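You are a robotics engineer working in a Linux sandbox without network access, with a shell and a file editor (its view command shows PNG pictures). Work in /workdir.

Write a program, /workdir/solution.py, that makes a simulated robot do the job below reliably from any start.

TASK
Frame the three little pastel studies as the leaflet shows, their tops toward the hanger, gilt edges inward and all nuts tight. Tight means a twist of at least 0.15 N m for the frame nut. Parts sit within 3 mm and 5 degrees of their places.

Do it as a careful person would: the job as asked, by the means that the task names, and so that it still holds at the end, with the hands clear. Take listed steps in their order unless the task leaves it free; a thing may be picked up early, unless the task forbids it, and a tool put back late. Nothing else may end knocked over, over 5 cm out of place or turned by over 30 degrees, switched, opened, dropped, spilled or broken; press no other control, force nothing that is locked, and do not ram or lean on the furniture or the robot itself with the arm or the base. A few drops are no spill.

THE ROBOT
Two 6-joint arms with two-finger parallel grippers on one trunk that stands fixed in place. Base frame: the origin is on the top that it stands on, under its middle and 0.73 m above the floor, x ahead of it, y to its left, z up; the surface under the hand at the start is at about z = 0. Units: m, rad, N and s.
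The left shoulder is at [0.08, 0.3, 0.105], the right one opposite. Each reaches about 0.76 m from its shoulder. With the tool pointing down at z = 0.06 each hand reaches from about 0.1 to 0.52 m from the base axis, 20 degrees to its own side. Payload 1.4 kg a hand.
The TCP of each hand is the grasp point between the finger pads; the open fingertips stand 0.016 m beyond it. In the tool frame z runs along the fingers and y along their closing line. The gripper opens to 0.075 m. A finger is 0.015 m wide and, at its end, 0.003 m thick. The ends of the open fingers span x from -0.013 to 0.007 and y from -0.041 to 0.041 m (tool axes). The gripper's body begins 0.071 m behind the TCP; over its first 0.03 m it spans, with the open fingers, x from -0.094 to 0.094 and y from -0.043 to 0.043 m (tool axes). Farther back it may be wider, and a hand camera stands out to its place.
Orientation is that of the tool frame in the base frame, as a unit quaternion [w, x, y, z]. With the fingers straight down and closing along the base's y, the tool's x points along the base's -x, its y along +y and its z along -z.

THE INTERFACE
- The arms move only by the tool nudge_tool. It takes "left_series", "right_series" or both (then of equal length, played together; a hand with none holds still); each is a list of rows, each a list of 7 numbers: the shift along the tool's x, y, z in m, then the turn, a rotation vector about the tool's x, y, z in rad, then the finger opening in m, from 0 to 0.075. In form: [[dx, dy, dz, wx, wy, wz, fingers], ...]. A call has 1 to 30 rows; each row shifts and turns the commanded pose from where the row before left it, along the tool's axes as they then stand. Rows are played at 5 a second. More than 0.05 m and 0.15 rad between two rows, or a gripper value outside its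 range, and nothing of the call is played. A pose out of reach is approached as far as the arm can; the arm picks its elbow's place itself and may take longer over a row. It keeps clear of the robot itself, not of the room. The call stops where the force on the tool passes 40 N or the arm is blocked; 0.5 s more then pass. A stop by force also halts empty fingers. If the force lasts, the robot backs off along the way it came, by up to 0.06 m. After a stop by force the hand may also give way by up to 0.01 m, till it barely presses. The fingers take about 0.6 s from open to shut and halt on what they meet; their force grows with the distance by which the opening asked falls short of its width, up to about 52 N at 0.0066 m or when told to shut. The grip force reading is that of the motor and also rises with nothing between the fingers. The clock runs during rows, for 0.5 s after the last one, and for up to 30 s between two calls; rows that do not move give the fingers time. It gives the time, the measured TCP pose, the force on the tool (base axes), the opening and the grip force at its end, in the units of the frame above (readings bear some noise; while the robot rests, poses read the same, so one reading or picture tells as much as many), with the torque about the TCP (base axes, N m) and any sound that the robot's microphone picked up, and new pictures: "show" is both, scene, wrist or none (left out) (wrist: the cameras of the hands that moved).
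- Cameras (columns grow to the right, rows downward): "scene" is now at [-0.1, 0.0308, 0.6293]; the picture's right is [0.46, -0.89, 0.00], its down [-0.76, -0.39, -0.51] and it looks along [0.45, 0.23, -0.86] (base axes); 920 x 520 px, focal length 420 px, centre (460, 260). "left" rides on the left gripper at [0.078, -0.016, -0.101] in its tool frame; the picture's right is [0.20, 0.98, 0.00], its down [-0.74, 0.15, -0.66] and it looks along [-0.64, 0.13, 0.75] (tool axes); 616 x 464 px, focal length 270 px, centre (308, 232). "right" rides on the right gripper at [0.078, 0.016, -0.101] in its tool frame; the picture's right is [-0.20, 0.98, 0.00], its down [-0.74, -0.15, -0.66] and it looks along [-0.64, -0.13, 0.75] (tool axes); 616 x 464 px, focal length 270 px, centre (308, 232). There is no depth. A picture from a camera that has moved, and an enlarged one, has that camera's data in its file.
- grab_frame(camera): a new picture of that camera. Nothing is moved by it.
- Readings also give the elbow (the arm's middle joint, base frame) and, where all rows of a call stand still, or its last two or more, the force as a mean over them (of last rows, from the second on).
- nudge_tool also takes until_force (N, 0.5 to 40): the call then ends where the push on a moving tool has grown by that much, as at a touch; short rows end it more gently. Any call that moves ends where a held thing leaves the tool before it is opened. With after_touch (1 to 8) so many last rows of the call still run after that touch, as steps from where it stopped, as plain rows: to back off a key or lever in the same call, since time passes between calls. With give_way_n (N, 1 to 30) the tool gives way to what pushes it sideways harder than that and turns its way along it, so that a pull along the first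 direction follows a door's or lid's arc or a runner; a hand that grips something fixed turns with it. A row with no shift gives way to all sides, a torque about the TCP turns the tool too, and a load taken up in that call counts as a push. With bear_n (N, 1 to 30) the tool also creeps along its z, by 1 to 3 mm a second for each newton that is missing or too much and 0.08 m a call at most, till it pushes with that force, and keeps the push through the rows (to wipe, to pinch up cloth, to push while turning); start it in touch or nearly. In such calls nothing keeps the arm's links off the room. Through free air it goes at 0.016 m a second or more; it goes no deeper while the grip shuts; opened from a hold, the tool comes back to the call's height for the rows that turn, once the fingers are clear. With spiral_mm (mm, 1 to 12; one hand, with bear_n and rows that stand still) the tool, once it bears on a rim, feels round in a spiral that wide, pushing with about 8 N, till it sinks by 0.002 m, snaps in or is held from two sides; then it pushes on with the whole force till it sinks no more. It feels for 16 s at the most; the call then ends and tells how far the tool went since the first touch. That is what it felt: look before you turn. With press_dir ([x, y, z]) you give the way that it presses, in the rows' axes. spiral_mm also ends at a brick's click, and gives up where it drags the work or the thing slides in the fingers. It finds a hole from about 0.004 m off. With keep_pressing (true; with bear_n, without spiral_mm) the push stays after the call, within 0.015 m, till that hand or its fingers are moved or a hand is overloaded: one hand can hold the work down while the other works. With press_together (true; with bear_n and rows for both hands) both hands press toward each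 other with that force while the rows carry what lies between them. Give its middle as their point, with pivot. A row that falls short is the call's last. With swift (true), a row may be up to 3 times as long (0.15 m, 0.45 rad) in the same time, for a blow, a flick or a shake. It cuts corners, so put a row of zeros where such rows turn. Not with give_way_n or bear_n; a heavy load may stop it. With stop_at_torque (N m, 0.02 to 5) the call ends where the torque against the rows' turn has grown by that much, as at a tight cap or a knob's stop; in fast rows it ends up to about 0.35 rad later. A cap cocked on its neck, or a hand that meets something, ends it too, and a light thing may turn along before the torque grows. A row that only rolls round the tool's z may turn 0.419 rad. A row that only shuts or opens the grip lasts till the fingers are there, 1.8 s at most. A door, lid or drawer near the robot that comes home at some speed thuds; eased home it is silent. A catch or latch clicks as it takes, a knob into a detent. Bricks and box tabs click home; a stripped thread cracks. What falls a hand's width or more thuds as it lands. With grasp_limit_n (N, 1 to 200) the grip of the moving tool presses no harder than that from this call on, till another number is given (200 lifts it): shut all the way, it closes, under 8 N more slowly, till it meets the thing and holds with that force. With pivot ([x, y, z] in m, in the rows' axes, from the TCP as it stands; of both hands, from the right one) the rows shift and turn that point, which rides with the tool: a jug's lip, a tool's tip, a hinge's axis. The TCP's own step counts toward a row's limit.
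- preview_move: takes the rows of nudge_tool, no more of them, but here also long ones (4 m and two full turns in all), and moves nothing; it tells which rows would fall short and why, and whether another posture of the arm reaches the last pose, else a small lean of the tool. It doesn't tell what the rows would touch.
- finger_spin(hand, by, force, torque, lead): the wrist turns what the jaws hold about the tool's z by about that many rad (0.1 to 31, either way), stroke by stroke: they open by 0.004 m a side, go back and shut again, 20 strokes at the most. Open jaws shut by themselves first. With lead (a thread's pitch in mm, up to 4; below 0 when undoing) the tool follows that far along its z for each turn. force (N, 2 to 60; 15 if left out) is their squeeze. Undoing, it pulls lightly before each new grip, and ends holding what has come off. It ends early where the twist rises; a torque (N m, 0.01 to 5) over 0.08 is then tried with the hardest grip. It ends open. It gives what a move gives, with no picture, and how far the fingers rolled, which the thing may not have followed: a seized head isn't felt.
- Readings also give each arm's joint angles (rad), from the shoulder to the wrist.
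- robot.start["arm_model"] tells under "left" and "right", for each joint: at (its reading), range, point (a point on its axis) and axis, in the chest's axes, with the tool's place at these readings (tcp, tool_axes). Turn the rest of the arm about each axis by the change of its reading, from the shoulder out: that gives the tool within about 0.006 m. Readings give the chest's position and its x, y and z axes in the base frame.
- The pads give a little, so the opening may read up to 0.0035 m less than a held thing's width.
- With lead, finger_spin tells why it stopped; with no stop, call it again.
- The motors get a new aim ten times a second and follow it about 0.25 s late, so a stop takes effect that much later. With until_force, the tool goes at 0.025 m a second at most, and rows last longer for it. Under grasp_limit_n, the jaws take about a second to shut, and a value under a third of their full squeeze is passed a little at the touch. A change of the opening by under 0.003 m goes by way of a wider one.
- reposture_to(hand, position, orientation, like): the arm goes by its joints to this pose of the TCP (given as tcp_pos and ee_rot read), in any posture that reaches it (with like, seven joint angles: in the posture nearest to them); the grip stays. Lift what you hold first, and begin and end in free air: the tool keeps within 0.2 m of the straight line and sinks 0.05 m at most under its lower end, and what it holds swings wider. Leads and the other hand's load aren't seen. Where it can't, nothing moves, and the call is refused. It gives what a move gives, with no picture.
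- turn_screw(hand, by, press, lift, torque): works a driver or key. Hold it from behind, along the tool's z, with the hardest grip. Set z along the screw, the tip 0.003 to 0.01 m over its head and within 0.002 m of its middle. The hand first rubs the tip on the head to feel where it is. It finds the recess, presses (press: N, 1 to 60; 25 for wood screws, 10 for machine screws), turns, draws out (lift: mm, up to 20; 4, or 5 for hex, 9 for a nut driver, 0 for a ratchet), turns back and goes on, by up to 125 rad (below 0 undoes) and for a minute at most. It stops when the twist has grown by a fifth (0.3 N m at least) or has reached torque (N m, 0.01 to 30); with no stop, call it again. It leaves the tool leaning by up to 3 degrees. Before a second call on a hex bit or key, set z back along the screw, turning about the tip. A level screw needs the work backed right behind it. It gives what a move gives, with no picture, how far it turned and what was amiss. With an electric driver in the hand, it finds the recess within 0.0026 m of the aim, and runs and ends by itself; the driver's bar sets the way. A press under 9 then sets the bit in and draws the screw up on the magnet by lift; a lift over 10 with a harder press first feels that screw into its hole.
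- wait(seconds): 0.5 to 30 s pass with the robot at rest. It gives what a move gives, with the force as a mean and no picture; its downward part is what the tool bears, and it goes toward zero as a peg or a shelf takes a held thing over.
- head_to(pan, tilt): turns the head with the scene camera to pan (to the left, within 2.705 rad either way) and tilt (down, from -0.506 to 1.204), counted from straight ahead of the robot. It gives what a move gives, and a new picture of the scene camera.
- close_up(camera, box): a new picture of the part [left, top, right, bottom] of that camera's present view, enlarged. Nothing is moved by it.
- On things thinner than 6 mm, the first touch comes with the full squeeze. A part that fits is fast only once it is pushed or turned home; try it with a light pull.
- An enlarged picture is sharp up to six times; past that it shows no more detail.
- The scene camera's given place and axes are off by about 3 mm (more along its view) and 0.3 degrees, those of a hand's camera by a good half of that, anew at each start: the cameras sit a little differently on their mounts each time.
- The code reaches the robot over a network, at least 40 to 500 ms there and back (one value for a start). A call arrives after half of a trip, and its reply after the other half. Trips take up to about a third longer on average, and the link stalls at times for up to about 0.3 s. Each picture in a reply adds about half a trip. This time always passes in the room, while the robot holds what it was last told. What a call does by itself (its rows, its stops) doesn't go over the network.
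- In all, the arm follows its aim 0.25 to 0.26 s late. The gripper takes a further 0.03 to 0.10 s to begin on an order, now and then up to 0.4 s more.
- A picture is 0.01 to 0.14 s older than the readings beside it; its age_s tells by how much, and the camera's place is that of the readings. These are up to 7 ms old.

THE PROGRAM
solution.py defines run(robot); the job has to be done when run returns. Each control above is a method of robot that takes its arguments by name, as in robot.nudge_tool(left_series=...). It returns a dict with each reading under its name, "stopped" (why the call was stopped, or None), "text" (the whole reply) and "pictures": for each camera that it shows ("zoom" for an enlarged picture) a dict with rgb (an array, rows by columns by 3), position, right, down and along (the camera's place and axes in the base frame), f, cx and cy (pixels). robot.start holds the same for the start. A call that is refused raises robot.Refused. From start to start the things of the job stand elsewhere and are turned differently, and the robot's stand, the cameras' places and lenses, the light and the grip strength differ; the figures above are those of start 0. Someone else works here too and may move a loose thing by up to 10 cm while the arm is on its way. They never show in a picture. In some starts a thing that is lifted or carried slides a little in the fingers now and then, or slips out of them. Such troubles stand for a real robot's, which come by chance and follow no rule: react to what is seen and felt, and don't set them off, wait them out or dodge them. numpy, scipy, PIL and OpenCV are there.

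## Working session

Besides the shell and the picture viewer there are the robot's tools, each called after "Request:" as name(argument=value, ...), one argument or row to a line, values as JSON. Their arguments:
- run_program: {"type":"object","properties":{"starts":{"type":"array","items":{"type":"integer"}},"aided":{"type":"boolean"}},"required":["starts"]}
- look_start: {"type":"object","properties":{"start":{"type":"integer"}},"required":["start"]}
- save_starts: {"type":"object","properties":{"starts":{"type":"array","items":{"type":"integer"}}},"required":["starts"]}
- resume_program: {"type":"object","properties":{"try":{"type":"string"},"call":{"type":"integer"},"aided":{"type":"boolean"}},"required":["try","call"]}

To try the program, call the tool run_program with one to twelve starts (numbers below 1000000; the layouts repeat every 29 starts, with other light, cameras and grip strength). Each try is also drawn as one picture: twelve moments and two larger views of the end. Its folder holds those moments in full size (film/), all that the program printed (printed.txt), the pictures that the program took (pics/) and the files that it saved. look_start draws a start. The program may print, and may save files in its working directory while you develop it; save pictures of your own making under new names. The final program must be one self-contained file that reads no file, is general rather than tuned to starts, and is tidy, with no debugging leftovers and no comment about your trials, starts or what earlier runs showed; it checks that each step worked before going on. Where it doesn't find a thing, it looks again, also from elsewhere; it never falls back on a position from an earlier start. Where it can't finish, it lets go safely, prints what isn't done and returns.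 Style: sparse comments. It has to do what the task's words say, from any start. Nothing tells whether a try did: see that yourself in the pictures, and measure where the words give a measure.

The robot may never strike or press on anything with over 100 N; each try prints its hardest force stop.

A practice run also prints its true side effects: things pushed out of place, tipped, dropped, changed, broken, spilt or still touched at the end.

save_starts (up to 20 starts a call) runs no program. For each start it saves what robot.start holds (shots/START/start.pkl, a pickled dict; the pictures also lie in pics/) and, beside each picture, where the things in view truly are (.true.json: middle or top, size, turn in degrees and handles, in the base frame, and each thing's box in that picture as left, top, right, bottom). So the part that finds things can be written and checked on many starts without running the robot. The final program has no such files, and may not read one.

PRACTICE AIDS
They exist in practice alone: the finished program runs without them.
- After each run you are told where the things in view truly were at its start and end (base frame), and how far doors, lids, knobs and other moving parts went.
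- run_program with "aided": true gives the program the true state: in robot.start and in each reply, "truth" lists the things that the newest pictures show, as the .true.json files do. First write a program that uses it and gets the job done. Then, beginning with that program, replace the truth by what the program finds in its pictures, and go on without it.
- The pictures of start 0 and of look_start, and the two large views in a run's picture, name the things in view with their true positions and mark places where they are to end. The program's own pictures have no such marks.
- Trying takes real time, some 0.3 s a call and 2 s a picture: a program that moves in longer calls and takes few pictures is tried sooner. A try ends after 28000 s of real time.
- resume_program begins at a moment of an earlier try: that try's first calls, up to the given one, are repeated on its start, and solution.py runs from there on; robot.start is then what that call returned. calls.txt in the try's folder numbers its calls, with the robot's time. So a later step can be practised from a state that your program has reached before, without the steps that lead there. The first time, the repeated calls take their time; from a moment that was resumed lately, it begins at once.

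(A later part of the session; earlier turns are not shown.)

```bash
cd /workdir; sed -n '1324,1442p' runs/049_start46/log.txt | grep -v "^  File\|^File\|^    \(rai\|self\|ret\|hand\|way\|bench\|(self\)\|Traceback\|^$\|^lib.Tr\|\^\^\|hand moved" | cut -c1-230; grep -n "held thing left" runs/049_start{46,56,12}/log.txt | grep -v TROUBLE | grep "#" | cut -c1-420
```

```text
PLAN place nut 0.0 [0.0 0.0 21.5 | yaw 0.00 lean 180.00] [-125.0 68.0 47.0 | yaw -60.00 lean 0.00]
 fit#626 look reach 21 bbac:0.81/47 lspa:0.00/16 lmou:0.95/78 lmou:1.00/119 bbir:0.99/9 ppea:0.97/37 nnut:0.96/42 nnut:0.95/30
 fit#626 look reach 5 bbac:0.83/83 lspa:0.00/16 lmou:0.95/78 lmou:0.93/260 smou:0.84/31 hhil:0.69/41 bbir:0.83/62 ppea:0.96/63 nnut:0.98/98 nnut:0.97/54
      nut moved [-0.1 0.2 -0.0 | -0.00 -0.00 -0.00] sd [0.2 0.1 0.0 | 0.00 0.00 1.00] [325.9 323.7 9.0 | yaw 0.13 lean 0.00]
around nut [0.4 -0.4 0.6 | 0.08 0.03 0.06]
grip nut 0.0212 [-0.9 0.6 -0.1 | 0.10 0.26 0.12]
 fit#632 look reach 22 bbac:0.77/27 lspa:0.00/16 lspa:0.00/19 lmou:0.93/73 lmou:1.00/59 bbir:0.94/16 ppea:0.97/18 nnut:0.83/50 nnut:0.82/21
 fit#632 look reach 4 bbac:0.86/60 lspa:0.00/16 lspa:0.00/19 lmou:0.93/73 lmou:0.91/178 smou:0.84/31 hhil:0.67/27 bbir:0.83/63 ppea:0.96/44 nnut:0.92/106 nnut:0.99/21
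      nut moved [1.0 1.0 0.0 | -0.00 -0.00 -0.00] sd [0.3 0.3 0.2 | 0.10 0.10 1.00] [326.9 324.7 9.0 | yaw 0.13 lean 0.00]
   #634 nudge_tool stopped= stopped in row 9 (left hand): the held thing left the tool; the commanded pose is now the measured one stopped in row 9 (left hand): the held thing left the tool; the commanded pose is now the measured 
TROUBLE the arm stopped: stopped in row 9 (left hand): the held thing left the tool; the commanded pose is now the measured one
rn self.place(slot, part, grip, place)
CHECKPOINT 634 trouble t=859 pics 263 cpu 113 wall 1828
 fit#639 strays reach 4 bbac:0.79/149 lmou:0.81/391 lmou:1.00/318 smou:0.86/281 smou:0.94/277 hhil:0.81/102 bbir:0.89/136 ppea:0.97/85 nnut:0.99/55 nnut:1.00/50 nnut:1.00/26 rres:1.00/83
      back moved [0.0 0.0 0.0 | 0.00 -0.01 -0.01] sd [0.0 0.0 0.0 | 0.00 0.00 0.02] [381.5 197.6 9.0 | yaw 33.35 lean 0.01]
      nut moved [0.0 0.0 0.0 | -0.00 0.00 0.00] sd [0.2 0.2 0.0 | 0.00 0.00 0.70] [269.9 323.8 9.0 | yaw -0.03 lean 0.00]
      nut moved [-0.2 0.0 -0.0 | -0.00 0.00 -0.00] sd [0.2 0.2 0.0 | 0.00 0.00 0.70] [690.3 222.7 9.0 | yaw -0.09 lean 0.00]
      nut moved [-0.1 -0.0 -0.0 | -0.00 0.00 -0.00] sd [0.3 0.2 0.0 | 0.00 0.00 0.70] [750.2 222.5 9.0 | yaw -0.09 lean 0.00]
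PLAN place nut 0.0 [0.0 0.0 21.5 | yaw 0.00 lean 180.00] [-125.0 68.0 47.0 | yaw -120.00 lean 0.00]
 fit#642 look reach 20 bbac:0.94/55 lspa:0.00/25 lmou:0.99/108 lmou:1.00/97 smou:0.72/44 smou:0.78/18 hhil:0.84/24 bbir:0.96/52 ppea:0.92/30 nnut:0.78/9 nnut:0.19/31 rres:0.99/14
 fit#642 look reach 13 bbac:0.91/79 lspa:0.00/25 lmou:0.99/108 lmou:0.92/221 smou:0.72/94 smou:0.78/18 hhil:0.84/24 bbir:0.94/79 ppea:0.94/50 nnut:0.94/42 nnut:0.68/84 rres:0.99/14
      nut moved [3.6 3.1 -6.5 | 0.80 -0.66 0.12] sd [1.1 1.0 1.7 | 1.85 1.77 3.95] [257.2 312.9 30.5 | yaw 0.98 lean 2.81]
 fit#642 refit reach 16 nnut:0.68/84
      nut moved [0.0 0.0 -0.0 | 0.00 -0.00 0.05] sd [0.1 0.1 0.0 | 0.00 0.00 2.49] [257.2 312.9 30.5 | yaw 1.03 lean 2.81]
polish nut 0.68/0.83 -> 0.68/0.83 [0.0 0.0 -0.0 | 0.00 -0.00 0.05]
around nut [0.4 -0.6 0.9 | -0.20 -0.31 -0.20]
grip nut 0.0 [-0.1 -0.4 0.6 | -0.04 -0.12 -0.15]
TROUBLE missed the nut
CHECKPOINT 646 trouble t=881 pics 268 cpu 118 wall 1856
 fit#651 strays reach 4 bbac:0.83/149 lmou:0.81/391 lmou:1.00/318 smou:0.86/281 smou:0.94/277 hhil:0.81/102 bbir:0.90/136 ppea:0.97/85 nnut:0.98/35 nnut:0.99/56 nnut:1.00/50 nnut:1.00/26 rres:1.00/83
      back moved [-0.0 0.0 0.0 | 0.00 -0.01 0.00] sd [0.0 0.0 0.0 | 0.00 0.00 0.02] [381.4 197.6 9.0 | yaw 33.35 lean 0.02]
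      nut moved [-0.1 -0.1 -0.0 | 0.00 -0.00 0.00] sd [0.2 0.2 0.0 | 0.00 0.00 0.70] [269.8 323.8 9.0 | yaw -0.03 lean 0.00]
      nut moved [0.2 0.2 -0.0 | -0.00 0.00 0.00] sd [0.2 0.2 0.0 | 0.00 0.00 0.70] [257.4 313.1 30.5 | yaw 0.98 lean 2.81]
      nut moved [0.0 -0.0 -0.0 | -0.00 0.00 0.00] sd [0.2 0.2 0.0 | 0.00 0.00 0.70] [690.3 222.6 9.0 | yaw -0.09 lean 0.00]
      nut moved [-0.0 0.0 -0.0 | -0.00 0.00 -0.00] sd [0.3 0.2 0.0 | 0.00 0.00 0.70] [750.2 222.5 9.0 | yaw -0.09 lean 0.00]
PLAN place nut 0.0005991153022789278 [0.0 0.0 21.5 | yaw 0.00 lean 180.00] [-125.0 68.0 47.0 | yaw 180.00 lean 0.00]
 fit#654 look reach 21 bbac:0.73/44 lmou:1.00/134 smou:0.91/54 hhil:0.82/18 nnut:0.82/11 nnut:0.16/37
 fit#654 look reach 5 bbac:0.80/67 lmou:0.95/259 smou:0.75/51 smou:0.90/55 sspa:0.00/9 hhil:0.81/17 bbir:0.95/35 ppea:0.95/19 nnut:0.96/36 nnut:0.60/81
      nut moved [-0.0 0.1 0.0 | -0.00 0.00 0.01] sd [0.2 0.2 0.0 | 0.00 0.00 1.00] [269.8 323.9 9.0 | yaw -0.02 lean 0.00]
around nut [-0.4 0.8 0.3 | -0.00 -0.02 0.08]
grip nut 0.0224 [-1.0 0.6 -1.0 | 0.03 0.51 0.01]
 fit#660 look reach 22 bbac:0.78/40 lmou:1.00/90 smou:0.80/36 nnut:0.23/42
 fit#660 look reach 4 bbac:0.79/64 lmou:0.94/215 smou:0.75/51 smou:0.81/38 bbir:0.93/28 ppea:0.95/19 nnut:0.30/53
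      nut moved [-0.0 -0.5 -0.0 | 0.00 0.00 0.00] sd [0.7 0.8 0.2 | 0.10 0.10 1.00] [269.8 323.3 9.0 | yaw -0.02 lean 0.00]
 fit#660 refit reach 16 nnut:0.63/8
      nut moved [-3.3 0.2 -0.0 | 0.00 -0.00 -0.00] sd [0.9 0.4 0.0 | 0.00 0.00 2.50] [266.5 323.5 9.0 | yaw -0.02 lean 0.00]
polish nut 0.78/0.06 -> 0.63/0.08 [-3.3 0.2 -0.0 | 0.00 -0.00 -0.00]
TROUBLE no free way
    path = self.plan.route(hand.calibration.joints(goal), wide)
CHECKPOINT 661 trouble t=900 pics 275 cpu 120 wall 1888
 fit#668 strays reach 4 bbac:0.81/149 lmou:0.81/391 lmou:1.00/318 smou:0.85/281 smou:0.93/276 hhil:0.81/102 bbir:0.90/136 ppea:0.97/85 nnut:0.15/44 nnut:0.98/57 nnut:1.00/50 nnut:1.00/26 rres:1.00/83
      back moved [-0.0 -0.0 0.0 | 0.00 -0.01 -0.00] sd [0.0 0.0 0.0 | 0.00 0.00 0.02] [381.4 197.6 9.0 | yaw 33.35 lean 0.02]
      nut moved [0.4 -0.4 0.0 | 0.00 0.00 -0.00] sd [0.7 0.7 0.0 | 0.00 0.00 0.70] [269.2 323.3 29.0 | yaw 0.14 lean 0.37]
      nut moved [-2.1 0.8 -0.0 | -0.00 -0.00 0.01] sd [0.2 0.2 0.0 | 0.00 0.00 0.70] [255.3 313.9 30.5 | yaw 0.99 lean 2.81]
      nut moved [-0.0 -0.0 -0.0 | -0.00 0.00 0.00] sd [0.2 0.2 0.0 | 0.00 0.00 0.70] [690.3 222.6 9.0 | yaw -0.09 lean 0.00]
      nut moved [0.0 -0.0 -0.0 | -0.00 0.00 -0.00] sd [0.3 0.2 0.0 | 0.00 0.00 0.70] [750.2 222.5 9.0 | yaw -0.09 lean 0.00]
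 fit#668 refit reach 16 nnut:0.18/24
      nut moved [-8.1 -13.8 -0.0 | -0.00 0.00 0.00] sd [0.7 0.7 0.0 | 0.00 0.00 2.50] [260.7 310.0 29.0 | yaw 0.15 lean 0.37]
polish nut 0.15/0.43 -> 0.18/0.24 [-8.1 -13.8 -0.0 | -0.00 0.00 0.00]
PLAN place nut 0.013384981019329736 [0.0 0.0 21.5 | yaw 0.00 lean 180.00] [-125.0 68.0 47.0 | yaw 100.00 lean 0.00]
 fit#671 look reach 21 bbac:0.78/39 lspa:0.00/12 lmou:0.98/105 smou:0.89/75 ppea:0.78/9 nnut:0.09/14 nnut:0.02/30 nnut:0.93/12 nnut:0.92/14 rres:1.00/11
 fit#671 look reach 13 bbac:0.81/62 lspa:0.00/13 lmou:0.92/217 smou:0.70/49 smou:0.89/76 bbir:0.81/26 ppea:0.89/27 nnut:0.07/14 nnut:0.43/49 nnut:0.93/12 nnut:0.92/14 rres:1.00/11
      nut moved [1.1 1.3 -2.0 | 0.05 0.48 -0.25] sd [0.7 0.6 0.9 | 3.01 3.33 3.99] [256.4 315.2 28.5 | yaw 0.74 lean 3.19]
 fit#671 refit reach 16 nnut:0.43/49
      nut moved [0.0 0.0 -0.0 | 0.00 0.00 -0.10] sd [0.2 0.2 0.0 | 0.00 0.00 2.50] [256.4 315.2 28.5 | yaw 0.64 lean 3.19]
polish nut 0.43/0.48 -> 0.43/0.48 [0.0 0.0 -0.0 | 0.00 0.00 -0.10]
TROUBLE the nut is not where it was
runs/049_start46/log.txt:787:   #379 nudge_tool stopped= stopped in row 12 (left hand): the held thing left the tool; the commanded pose is now the measured one stopped in row 12 (left hand): the held thing left the tool; the commanded pose is now the measured one
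runs/049_start46/log.txt:898:   #427 nudge_tool stopped= stopped in row 8 (left hand): the held thing left the tool; the commanded pose is now the measured one stopped in row 8 (left hand): the held thing left the tool; the commanded pose is now the measured one
runs/049_start46/log.txt:1337:   #634 nudge_tool stopped= stopped in row 9 (left hand): the held thing left the tool; the commanded pose is now the measured one stopped in row 9 (left hand): the held thing left the tool; the commanded pose is now the measured one
runs/049_start56/log.txt:2579:   #1271 nudge_tool stopped= stopped in row 1 (left hand): the held thing left the tool; the commanded pose is now the measured one stops so far: 1 / stopped in row 1 (left hand): the held thing left the tool; the commanded pose is now the measured one
runs/049_start12/log.txt:147:   #88 nudge_tool stopped= stopped in row 7 (left hand): the held thing left the tool; the commanded pose is now the measured one stopped in row 7 (left hand): the held thing left the tool; the commanded pose is now the measured one
```

```bash
cd /workdir; wc -l src/* dev/*; cat src/a_geom.py src/b_shapes.py src/c_fit.py
```

```text
    104 src/a_geom.py
    230 src/b_shapes.py
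    223 src/c_fit.py
     89 src/d_arm.py
     72 src/e_room.py
    136 src/f_find.py
    176 src/g_hand.py
    203 src/h_bench.py
    405 src/i_plan.py
    482 src/j_job.py
      0 dev/__pycache__
      4 dev/allplans.sh
     10 dev/ana.py
    102 dev/dbg.py
     25 dev/e1.py
      9 dev/ed.py
     16 dev/fake.py
     46 dev/kin.py
      2 dev/lg.sh
     32 dev/lib.py
      2 dev/mon.sh
     17 dev/mont.py
     29 dev/mv.py
      7 dev/mv2.py
     10 dev/off.py
      4 dev/seg.sh
      9 dev/surv.py
     25 dev/t_a.py
     16 dev/t_b.py
     32 dev/t_c.py
     31 dev/t_d.py
     17 dev/t_e.py
     17 dev/t_f.py
     23 dev/t_find.py
     18 dev/t_g.py
     12 dev/t_g2.py
      9 dev/t_gl.py
     41 dev/t_glz.py
     29 dev/t_h.py
      7 dev/t_i.py
     26 dev/t_ko.py
     38 dev/t_ko2.py
      9 dev/t_ko3.py
     26 dev/t_ko4.py
     23 dev/t_ko5.py
     40 dev/t_m.py
     31 dev/t_nut.py
     32 dev/t_plan.py
     45 dev/t_seat.py
     26 dev/vis.py
   3017 total
"""Frames three pastel studies with the left arm, guided by the scene and hand cameras."""
import contextlib
import functools
import itertools

import cv2
import numpy as np
from scipy.linalg import block_diag
from scipy.spatial import ConvexHull
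from scipy.spatial.transform import Rotation

MM = 0.001
DEG = np.pi / 180
UP = np.array([0.0, 0.0, 1.0])


# ---------------------------------------------------------------- rigid motions

def turn(v):
    return cv2.Rodrigues(np.array(v, float))[0]


def turn_of(R):
    return Rotation.from_matrix(R).as_rotvec()


def about_z(a):
    return turn([0, 0, a])


def frame(R=None, p=None):
    M = np.eye(4)
    if R is not None:
        M[:3, :3] = R
    if p is not None:
        M[:3, 3] = p
    return M


def inv(M):
    return frame(M[:3, :3].T, -M[:3, :3].T @ M[:3, 3])


def carry(M, X):
    return np.asarray(X, float) @ M[:3, :3].T + M[:3, 3]


def square(R):
    U, _, V = np.linalg.svd(R)
    return U @ V


def flat(x, y, z, yaw=0.0):
    return frame(about_z(yaw), [x, y, z])


def yaw_of(M):
    return np.arctan2(M[1, 0] - M[0, 1], M[0, 0] + M[1, 1])


def lean_of(M):
    return np.arccos(np.clip(M[2, 2], -1, 1))


def wrap(a):
    return (a + np.pi) % (2 * np.pi) - np.pi


def moved(M, d):
    """M shifted by d[:3] and turned about its own origin by d[3:], in base axes."""
    d = np.asarray(d, float)
    return frame(turn(d[3:]) @ M[:3, :3] if len(d) > 3 else M[:3, :3], M[:3, 3] + d[:3])


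def gap(A, B):
    """The d for which moved(A, d) is B."""
    return np.r_[B[:3, 3] - A[:3, 3], turn_of(B[:3, :3] @ A[:3, :3].T)]


def raised(M, h):
    M = np.array(M)
    M[..., 2, 3] += h
    return M


def swung(M, v, centre):
    """M turned by the rotation vector v about the point centre."""
    R = turn(v)
    return frame(R, centre - R @ centre) @ M


def between(A, B, step=0.015):
    """Poses along the straight way from A to B, without A."""
    d = gap(A, B)
    count = int(max(norm(d[:3]), norm(d[3:]) * 0.15) / step) + 1
    return np.array([moved(A, d * (k + 1) / count) for k in range(count)])


def norm(v):
    return np.linalg.norm(v, axis=-1)


def unit(v):
    return v / np.maximum(norm(v), 1e-12)[..., None]
# ---------------------------------------------------------------- shapes of the parts

BRIGHT = np.array([0.33, 0.34, 0.33])
YELLOW = np.array([0.55, 0.3, -0.85])
ANY = np.zeros(3)


class Solid:
    """A convex lump, for sight lines and clearances."""

    def __init__(self, corners):
        self.corners = np.array(corners, float)
        planes = ConvexHull(self.corners).equations
        self.planes = planes[np.unique(planes.round(5), axis=0, return_index=True)[1]]

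    def hides(self, eye, X, slack=-0.3 * MM):
        n, d = self.planes[:, :3], self.planes[:, 3] - slack
        a, b = eye @ n.T + d, X @ n.T + d
        t = a / np.where(np.abs(a - b) < 1e-12, 1e-12, a - b)
        enter = np.where((a > 0) & (b <= 0), t, 0).max(1)
        leave = np.where((a <= 0) & (b > 0), t, 1).min(1)
        return (enter < leave) & ~((a > 0) & (b > 0)).any(1)

    def distance(self, X):
        return (X @ self.planes[:, :3].T + self.planes[:, 3]).max(-1)


def block(x, y, z):
    return Solid([[a * MM, b * MM, c * MM] for a in x for b in y for c in z])


def post(x, y, r, z, sides=8):
    return Solid([[(x + r * np.cos(a)) * MM, (y + r * np.sin(a)) * MM, c * MM]
                  for a in np.arange(sides) * 2 * np.pi / sides for c in z])


class Shape:
    """Solids and edge samples in mm; the origin is the middle of the underside."""

    def __init__(self, name, length, width, height):
        self.name = name
        self.size = np.array([length, width, height]) * MM
        self.solids, self.rows, self.holes = [], [], np.zeros((0, 3))

    def sample(self, p, along, inward, colour, span, faces=(0, 0, 0, 0, 0, 0), weight=1.0, flank=0.0):
        self.rows.append(np.r_[np.array(p) * MM, along, inward, colour, faces, span * MM, weight, flank * MM])

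    def line(self, a, b, inward, colour, **more):
        a, b = np.array(a, float), np.array(b, float)
        n = max(2, int(norm(b - a) / (3 if norm(b - a) < 40 else 5)))
        for k in range(n):
            self.sample(a + (b - a) * (k + 1) / (n + 1), unit(b - a), inward, colour, norm(b - a) / n, **more)

    def rectangle(self, x, y, z, colour, **more):
        for k, s in enumerate((1, -1)):
            self.line([x[0], y[k], z], [x[1], y[k], z], [0, s, 0], colour, **more)
            self.line([x[k], y[0], z], [x[k], y[1], z], [s, 0, 0], colour, **more)

    def circle(self, x, y, z, r, colour, face=0, n=16, **more):
        for a in np.arange(n) * 2 * np.pi / n:
            out = np.array([np.cos(a), np.sin(a), 0])
            faces = np.r_[out, UP * face] if face else np.zeros(6)
            self.sample([x, y, z] + r * out, np.cross(UP, out), -out - UP * face, colour,
                        2 * np.pi * r / n, faces=faces, **more)

    def outline(self, x, y, z, colour, skip=None, **more):
        """The edges of a block, counted only where they bound its silhouette."""
        span, axes = np.array([x, y, z], float), np.eye(3)
        for k in range(3):
            i, j = (k + 1) % 3, (k + 2) % 3
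            for u in (0, 1):
                for v in (0, 1):
                    a, b = np.zeros(3), np.zeros(3)
                    a[k], b[k] = span[k]
                    a[i] = b[i] = span[i, u]
                    a[j] = b[j] = span[j, v]
                    if skip is None or not skip(*(a + b) / 2):
                        n1, n2 = axes[i] * (2 * u - 1), axes[j] * (2 * v - 1)
                        self.line(a, b, -n1 - n2, colour, faces=np.r_[n1, n2], **more)

    def rod(self, x, y, r, z, **more):
        """An upright cylinder, whose two flanks move with the viewer."""
        for flank in both(r):
            self.line([x, y, z[0]], [x, y, z[1]], [0, 0, 0], ANY, flank=flank, **more)

    def bore(self, places, z, r=3.2):
        self.holes = np.array([[x, y, 0] for x, y in places]) * MM
        for x, y in places:
            self.circle(x, y, z, r, -BRIGHT, weight=2.0)

    def done(self):
        rows = np.array(self.rows)
        self.p, self.along, self.inward, self.colour, self.n1, self.n2 = np.split(rows[:, :18], 6, axis=1)
        self.span, self.weight, self.flank = rows[:, 18:].T
        self.corners = np.vstack([s.corners for s in self.solids]) if self.solids else self.p
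        return self


def both(v):
    return -v, v


MAT = 9 * MM
BOARD, POCKET_DEPTH, STUD_TOP, THREAD_END, PIN_TOP = 12, 3, 60, 41, 26
STUDS = [(x, y) for x in both(125) for y in both(68)]
PINS = [(x, y) for x in both(125) for y in both(35)]
POCKETS = {'pear': -74, 'birch': 0, 'hill': 74}


def make_back():
    s = Shape('back', 270, 156, BOARD)
    s.solids = [block(both(135), both(78), (0, BOARD - POCKET_DEPTH))]
    s.solids += [post(x, y, 2.4, (BOARD, STUD_TOP), 6) for x, y in STUDS]
    s.solids += [post(x, y, 2.4, (BOARD, PIN_TOP), 6) for x, y in PINS]
    s.solids += [post(0, -90, 12, (0, 6))]
    s.circle(0, -90, 4, 12, YELLOW)
    for x, y in STUDS:
        s.rod(x, y, 2.5, (BOARD + 2, STUD_TOP - 2))
    s.rectangle(both(135), both(78), BOARD, BRIGHT)
    for x in POCKETS.values():
        s.rectangle((x - 26.7, x + 26.7), both(43.2), BOARD, -BRIGHT, weight=0.7)
    return s.done()


def make_study():
    s = Shape('study', 52, 85, 15)
    s.solids = [block(both(26), both(42.5), (0, 15))]
    s.rectangle(both(26), both(42.5), 15, ANY)
    s.outline(both(26), both(42.5), (0, 15), ANY, skip=lambda x, y, z: z > 14, weight=0.7)
    return s.done()


def make_spacer(name, length, hole):
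    s = Shape(name, length, 20, 18)
    s.solids = [block(both(length / 2), both(10), (0, 18))]
    s.rectangle(both(length / 2), both(10), 18, BRIGHT)
    s.bore([(x, 0) for x in both(hole)], 18)
    return s.done()


def make_moulding(name, length, hole, lap):
    """lap is the height range of the halved ends; the gilt strip lies toward +y."""
    s = Shape(name, length, 28, 14)
    mid = length / 2 - 29
    s.solids = [block(both(mid), both(14), (0, 14)), block(both(length / 2), both(14), lap)]
    s.outline(both(mid), both(14), (0, 14), -BRIGHT, skip=lambda x, y, z: abs(x) > 1 or y > 0 and z > 13)
    for ends in ((-length / 2, -mid), (mid, length / 2)):
        s.outline(ends, both(14), lap, -BRIGHT, skip=lambda x, y, z: abs(x) < mid + 1)
    s.outline(both(mid), (9, 14.2), (11.2, 14), YELLOW, skip=lambda x, y, z: y < 14 or abs(x) > 1, weight=1.5)
    s.line([-mid, 8.7, 14], [mid, 8.7, 14], [0, 1, 0], YELLOW, weight=1.5)
    for x in both(mid):
        s.line([x, 9, 14], [x, 14, 14], [-np.sign(x), 0, 0], YELLOW, weight=1.5)
    s.bore([(x, 0) for x in both(hole)], lap[1])
    return s.done()


def make_glazing():
    s = Shape('glazing', 270, 156, 3)
    s.solids = [block(both(135), both(78), (0, 3))]
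    for x, y in STUDS:
        s.circle(x, y, 3, 6, BRIGHT, n=24, weight=2.0)
    s.bore(STUDS, 3)
    return s.done()


def make_nut():
    s = Shape('nut', 24, 24, 14)
    s.solids = [post(0, 0, 11.3, (5, 13.4), 12), post(0, 0, 8, (0, 5))]
    s.circle(0, 0, 13.1, 11.4, YELLOW, face=1, n=32)
    s.circle(0, 0, 4.9, 11.4, YELLOW, face=-1, n=32)
    s.rod(0, 0, 11.3, (4, 14))
    s.bore([(0, 0)], 13.6, 2.8)
    return s.done()


def make_leaflet():
    """The origin is the middle of the foot; the sheet leans back toward -y."""
    s = Shape('leaflet', 420, 152, 263)
    s.solids = [Solid([[x * MM, y * MM, z * MM] for x in both(210) for y, z in ((0, 0), (-152, 0), (-152, 263))])]
    s.line([-210, 0, 0], [210, 0, 0], [0, -0.5, 0.87], BRIGHT, weight=0.3)
    s.line([-210, -152, 263], [210, -152, 263], [0, 0.5, -0.87], BRIGHT, weight=0.3)
    for x in both(210):
        s.line([x, 0, 0], [x, -152, 263], [-np.sign(x), 0, 0], BRIGHT, weight=0.3)
    return s.done()


def make_rest():
    s = Shape('rest', 160, 70, 26)
    for x, y, z in (((-80, -60), both(35), (0, 26)), ((60, 80), both(35), (0, 26)), (both(60), both(15), (0, 12))):
        s.solids.append(block(x, y, z))
        s.outline(x, y, z, YELLOW, skip=lambda x, y, z: abs(x) == 60 and z < 20, weight=0.6)
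    return s.done()


def make_finger_outline():
    """The edges of the open fingers that the hand's camera sees, in the tool's frame."""
    s = Shape('fingers', 0, 0, 0)
    for chain in ([[5.9, 40.4, 14.2], [7.2, 44.5, -13.6], [5.0, 62.8, -51.3], [-0.7, 67.4, -61.2]],
                  [[5.8, 37.9, 16.4], [-6.5, 37.2, 13.9], [-49.7, 39.6, -34.4]]):
        for side in both(1):
            for a, b in zip(chain, chain[1:]):
                s.line(np.multiply(a, [1, side, 1]), np.multiply(b, [1, side, 1]), [0, 0, 0], ANY)
    return s.done()


BACK, STUDY, GLAZING, NUT = make_back(), make_study(), make_glazing(), make_nut()
LEAFLET, REST = make_leaflet(), make_rest()
LONG_SPACER = make_spacer('long spacer', 270, 125)
SHORT_SPACER = make_spacer('short spacer', 114, 35)
LONG_MOULDING = make_moulding('long moulding', 278, 125, (0, 7))
SHORT_MOULDING = make_moulding('short moulding', 164, 68, (7, 14))

PALM = block((-84, -4), both(45), (-92, -66))
LENS = Solid([np.array([0.085, -0.0175, -0.109]) + 0.016 * (a * np.array([0.2, 0.98, 0])
              + b * np.array([-0.74, 0.15, -0.66]) + 0.6 * c * np.array([-0.64, 0.13, 0.75]))
              for a in both(1) for b in both(1) for c in both(1)])
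STRUT = Solid([[x * MM, (y + dy) * MM, (z + dz) * MM] for x, y, z in ((-20, 0, -135), (82, -17, -120))
               for dy in both(7) for dz in both(7)])


WRIST = post(-44, 0, 36, (-200, -92))


def fingers(opening):
    """Two wedges and their slides, in the tool's frame."""
    h = opening / MM / 2
    wedge = [(6, 0, 17), (-3, 0, 17), (6, 3, 17), (-3, 3, 17), (-14, 0, 2), (9, 0, -66), (-44, 0, -66),
             (-44, 0, -50), (9, 26, -50), (9, 26, -66), (-44, 26, -66)]
    solids = [Solid([[x * MM, s * (h + y) * MM, z * MM] for x, y, z in wedge]) for s in both(1)]
    return solids + [block((-44, 9), (h - 38, h + 26), (-76, -63)), block((-92, -40), (-h - 26, 38 - h), (-76, -63))]
# ---------------------------------------------------------------- fitting shapes to pictures

class Body:
    """A thing's pose, kept relative to the parent that it rides on, if any."""

    def __init__(self, shape, pose, name=''):
        self.shape, self.local, self.parent = shape, pose, None
        self.name = name or (shape.name if shape else '')
        self.support, self.seen = 0.0, 0.0
        self.seated = self.askew = False

    @property
    def pose(self):
        return self.local if self.parent is None else self.parent.pose @ self.local

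    @pose.setter
    def pose(self, M):
        self.local = M if self.parent is None else inv(self.parent.pose) @ M

    def attach(self, parent):
        pose = self.pose
        self.parent = parent
        self.pose = pose

    def rides(self, other):
        return self is other or self.parent is not None and self.parent.rides(other)


class View:
    """A picture whose camera rides on the body mount, at offset."""

    def __init__(self, picture, mount, offset=np.eye(4), blockers=()):
        self.rgb = picture['rgb']
        self.soft = cv2.GaussianBlur(self.rgb.astype(np.float32), (0, 0), 0.9)
        self.f, self.centre = picture['f'], np.array([picture['cx'], picture['cy']]) - 0.5
        self.mount, self.offset, self.blockers = mount, offset, list(blockers)

    @property
    def pose(self):
        return self.mount.pose @ self.offset

    def project(self, X):
        d = carry(inv(self.pose), X)
        return self.centre + self.f * d[..., :2] / np.maximum(d[..., 2:], 1e-3)

    def inside(self, X, border=2):
        uv = self.project(X)
        return ((uv > border) & (uv < np.array(self.rgb.shape[1::-1]) - 1 - border)).all(-1)

    def colours(self, uv):
        uv = np.asarray(uv, np.float32)
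        grid = uv.reshape(uv.shape[0], -1, 2)
        return cv2.remap(self.soft, grid[..., 0], grid[..., 1], cv2.INTER_LINEAR,
                         borderMode=cv2.BORDER_REPLICATE).reshape(uv.shape[:-1] + (3,))

    def clear(self, X, bodies):
        """Which of the points X are in the picture and hidden by nothing."""
        free, eye = self.inside(X), self.pose[:3, 3]
        lumps = [(b.pose, b.shape.solids, -0.3 * MM) for b in bodies if b.shape is not GLAZING]
        lumps += [(carrier.pose, solids, slack) for carrier, solids, slack in self.blockers]
        for pose, solids, slack in lumps:
            back = inv(pose)
            local, origin = carry(back, X), carry(back, eye)
            for solid in solids:
                if free.any():
                    free[free] = ~solid.hides(origin, local[free], slack)
        return free


def camera_pose(picture):
    return frame(square(np.c_[picture['right'], picture['down'], picture['along']]), picture['position'])


def edge_evidence(view, body, bodies, reach):
    """For each visible edge sample, the strongest image edges across it within reach (m)."""
    s, R, C = body.shape, body.pose[:3, :3], view.pose
    X = carry(body.pose, s.p)
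    sight = unit(C[:3, 3] - X) @ R
    bulge = unit(np.cross(s.along, sight)) * s.flank[:, None]
    X, inward = X + bulge @ R.T, s.inward - unit(bulge)
    a, b = (s.n1 * sight).sum(1), (s.n2 * sight).sum(1)
    keep = np.flatnonzero((a * b < 0) | ~s.n1.any(1))
    keep = keep[view.clear(X[keep], bodies)] if len(keep) else keep
    if len(keep) < 3:
        return None
    X = X[keep]
    uv = view.project(X)
    step = view.project(X + s.along[keep] @ R.T * 0.1 * MM) - uv
    along = unit(step)
    across = np.c_[-along[:, 1], along[:, 0]]
    d = carry(inv(C), X)
    scale = view.f / d[:, 2]
    slope = (np.c_[across, -(across * d[:, :2]).sum(1) / d[:, 2]] * scale[:, None]) @ C[:3, :3].T
    sense = np.sign((slope * (inward[keep] @ R.T)).sum(1))
    length = norm(step) / (0.1 * MM) * s.span[keep]
    half = int(np.clip(reach * np.percentile(scale, 70), 4, 70))
    sideways = np.linspace(-0.4, 0.4, 5)[None, :] * np.clip(length, 1, 10)[:, None]
    grid = (uv[:, None, None] + np.arange(-half - 2, half + 3)[None, :, None, None] * across[:, None, None]
            + sideways[:, None, :, None] * along[:, None, None])
    profile = view.colours(grid).mean(2)
    change = (profile[:, 2:] - profile[:, :-2]) / 2
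    colour = s.colour[keep]
    signed = (change * colour[:, None]).sum(2) * sense[:, None]
    g = np.where(colour.any(1)[:, None], signed, norm(change) / np.sqrt(3))
    left, mid, right = g[:, :-2], g[:, 1:-1], g[:, 2:]
    peak = np.where((mid > left) & (mid >= right) & (mid > 0.8), mid, 0)
    best = np.argsort(-peak, axis=1)[:, :6]
    pick = lambda v: np.take_along_axis(v, best, 1)
    fine = 0.5 * pick(left - right) / np.minimum(pick(left - 2 * mid + right), -1e-6)
    height = pick(peak)
    strength = height / (height + 3.0) * np.sqrt(height / np.maximum(height[:, :1], 1e-6)).clip(0.45, 1)
    swell = sense * np.where(colour.sum(1) < -0.5, -1, 1) * np.hypot(0.3, 0.08 * MM * scale)
    return dict(view=view, body=body, X=X, slope=slope, scale=scale, swell=swell,
                at=best - half + np.clip(fine, -0.5, 0.5), strength=strength,
                weight=s.weight[keep] * np.minimum(1, length / 6))


class Problem:
    """Edge evidence, linear in the motions of the free bodies and in how much each outline looks swollen."""

    def __init__(self, views, fitted, bodies, free, reach):
        self.found = [e for v in views for b in fitted for e in [edge_evidence(v, b, bodies, reach)] if e]
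        rows = []
        for n, e in enumerate(self.found):
            J = np.zeros((len(e['X']), 6 * len(free) + len(self.found)))
            J[:, 6 * len(free) + n] = e['swell']
            for k, b in enumerate(free):
                sign = e['body'].rides(b) - e['view'].mount.rides(b)
                if sign:
                    J[:, 6 * k:6 * k + 6] = sign * np.c_[e['slope'], np.cross(e['X'] - b.pose[:3, 3], e['slope'])]
            rows.append(J)
        if rows:
            self.J = np.vstack(rows)
            for key in ('at', 'strength', 'weight', 'scale'):
                setattr(self, key, np.concatenate([e[key] for e in self.found]))
            self.noise = np.hypot(0.5, 0.15 * MM * self.scale)

    def match(self, d, blur):
        """Per sample: how well an image edge agrees after the motion d, and where that edge is."""
        width = np.hypot(2 * self.noise, blur * self.scale)
        fit = self.strength * np.exp(-0.5 * ((self.at - (self.J @ d)[:, None]) / width[:, None]) ** 2)
        k = fit.argmax(1)
        rows = np.arange(len(k))
        return fit[rows, k], self.at[rows, k], width

    def settle(self, d, mean, stiffness, blurs):
        swells = len(self.found)
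        d, mean, stiffness = np.pad(d, (0, swells)), np.pad(mean, (0, swells)), block_diag(stiffness, np.eye(swells))
        for blur in blurs:
            fit, at, width = self.match(d, blur)
            w = fit * self.weight / width ** 2
            information = (self.J * w[:, None]).T @ self.J + stiffness
            d = np.linalg.solve(information, self.J.T @ (w * at) + stiffness @ mean)
        score = self.match(d, blurs[-1])[0] @ self.weight - 0.5 * (d - mean) @ stiffness @ (d - mean)
        return score, d, information

    def candidates(self, mean, spread, blur, tries, rng):
        """The best of many motions drawn from the prior."""
        some = rng.permutation(len(self.J))[:500]
        offsets = np.arange(-90, 91)
        width = np.hypot(2 * self.noise, blur * self.scale)[some, None, None]
        table = (self.strength[some, :, None] * np.exp(-0.5 * ((self.at[some, :, None] - offsets) / width) ** 2)).max(1)
        table *= self.weight[some, None]
        draws = mean + (rng.standard_normal((tries, len(mean))) * rng.uniform(0.3, 1.3, (tries, 1))) @ spread.T
        for shrink in (0.3, 0.12, 0):
            shift = np.clip(np.rint(draws @ self.J[some, :len(mean)].T).astype(int) + 90, 0, 180)
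            best = draws[np.argsort(-table[np.arange(len(some)), shift].sum(1))[:24]]
            noise = rng.standard_normal((24 * 40, len(mean))) @ spread.T * shrink
            draws = np.vstack([best, np.repeat(best, 40, 0) + noise])
        return list(best[::2])


def fit(views, fitted, bodies, priors, reach, tries=0):
    """Moves the bodies in priors {body: covariance}, parents first, till the fitted ones match the views.

    Sets each fitted body's support (share of its visible edges found) and seen (their amount),
    and returns the covariance of the poses."""
    free = list(priors)
    expected = [b.local for b in free]
    spread = np.linalg.cholesky(block_diag(*priors.values()))
    stiffness = np.linalg.inv(spread @ spread.T)
    rng = np.random.default_rng(0)
    for b in fitted:
        b.support = b.seen = 0.0
    stages = [(reach, tries), (max(reach / 3, 2.5 * MM), 0), (2 * MM, 0)]
    for span, count in stages[0 if tries or reach > 3 * MM else 1:]:
        problem = Problem(views, fitted, bodies, free, span)
        if not problem.found:
            return spread @ spread.T
        mean = np.concatenate([gap(b.pose, b.pose @ inv(b.local) @ M) for b, M in zip(free, expected)])
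        blur = min(span / 5, 2.5 * MM)
        starts = [0 * mean] + (problem.candidates(mean, spread, blur, count, rng) if count else [])
        blurs = np.r_[blur, blur, blur, blur / 2, blur / 2, blur / 4, blur / 4, 0, 0] if span > 2 * MM else np.zeros(5)
        _, d, information = max((problem.settle(d, mean, stiffness, blurs) for d in starts), key=lambda r: r[0])
        for k, b in enumerate(free):
            b.pose = moved(b.pose, d[6 * k:6 * k + 6])
    agree = np.minimum(problem.match(d, 0.2 * MM)[0] / 0.45, 1)
    for e, a in zip(problem.found, np.split(agree, np.cumsum([len(e['X']) for e in problem.found]))):
        e['body'].support += a @ e['weight']
        e['body'].seen += e['weight'].sum()
    for b in fitted:
        b.support /= max(b.seen, 1e-6)
    return np.linalg.inv(information)[:len(spread), :len(spread)]


def agreement(bodies):
    """The support of the bodies taken together, and how much of them was seen."""
    seen = sum(b.seen for b in bodies)
    return sum(b.support * b.seen for b in bodies) / max(seen, 1e-6), seen


def lying(shift, yaw, lift=0.01 * MM, lean=0.005 * DEG):
    return np.diag([shift, shift, lift, lean, lean, yaw]) ** 2


def loose(shift, angle):
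    return np.diag([shift] * 3 + [angle] * 3) ** 2


def in_axes(M, cov):
    """A covariance given in the axes of M, in base axes."""
    R = block_diag(M[:3, :3], M[:3, :3])
    return R @ cov @ R.Twc: dev/__pycache__: Is a directory
```

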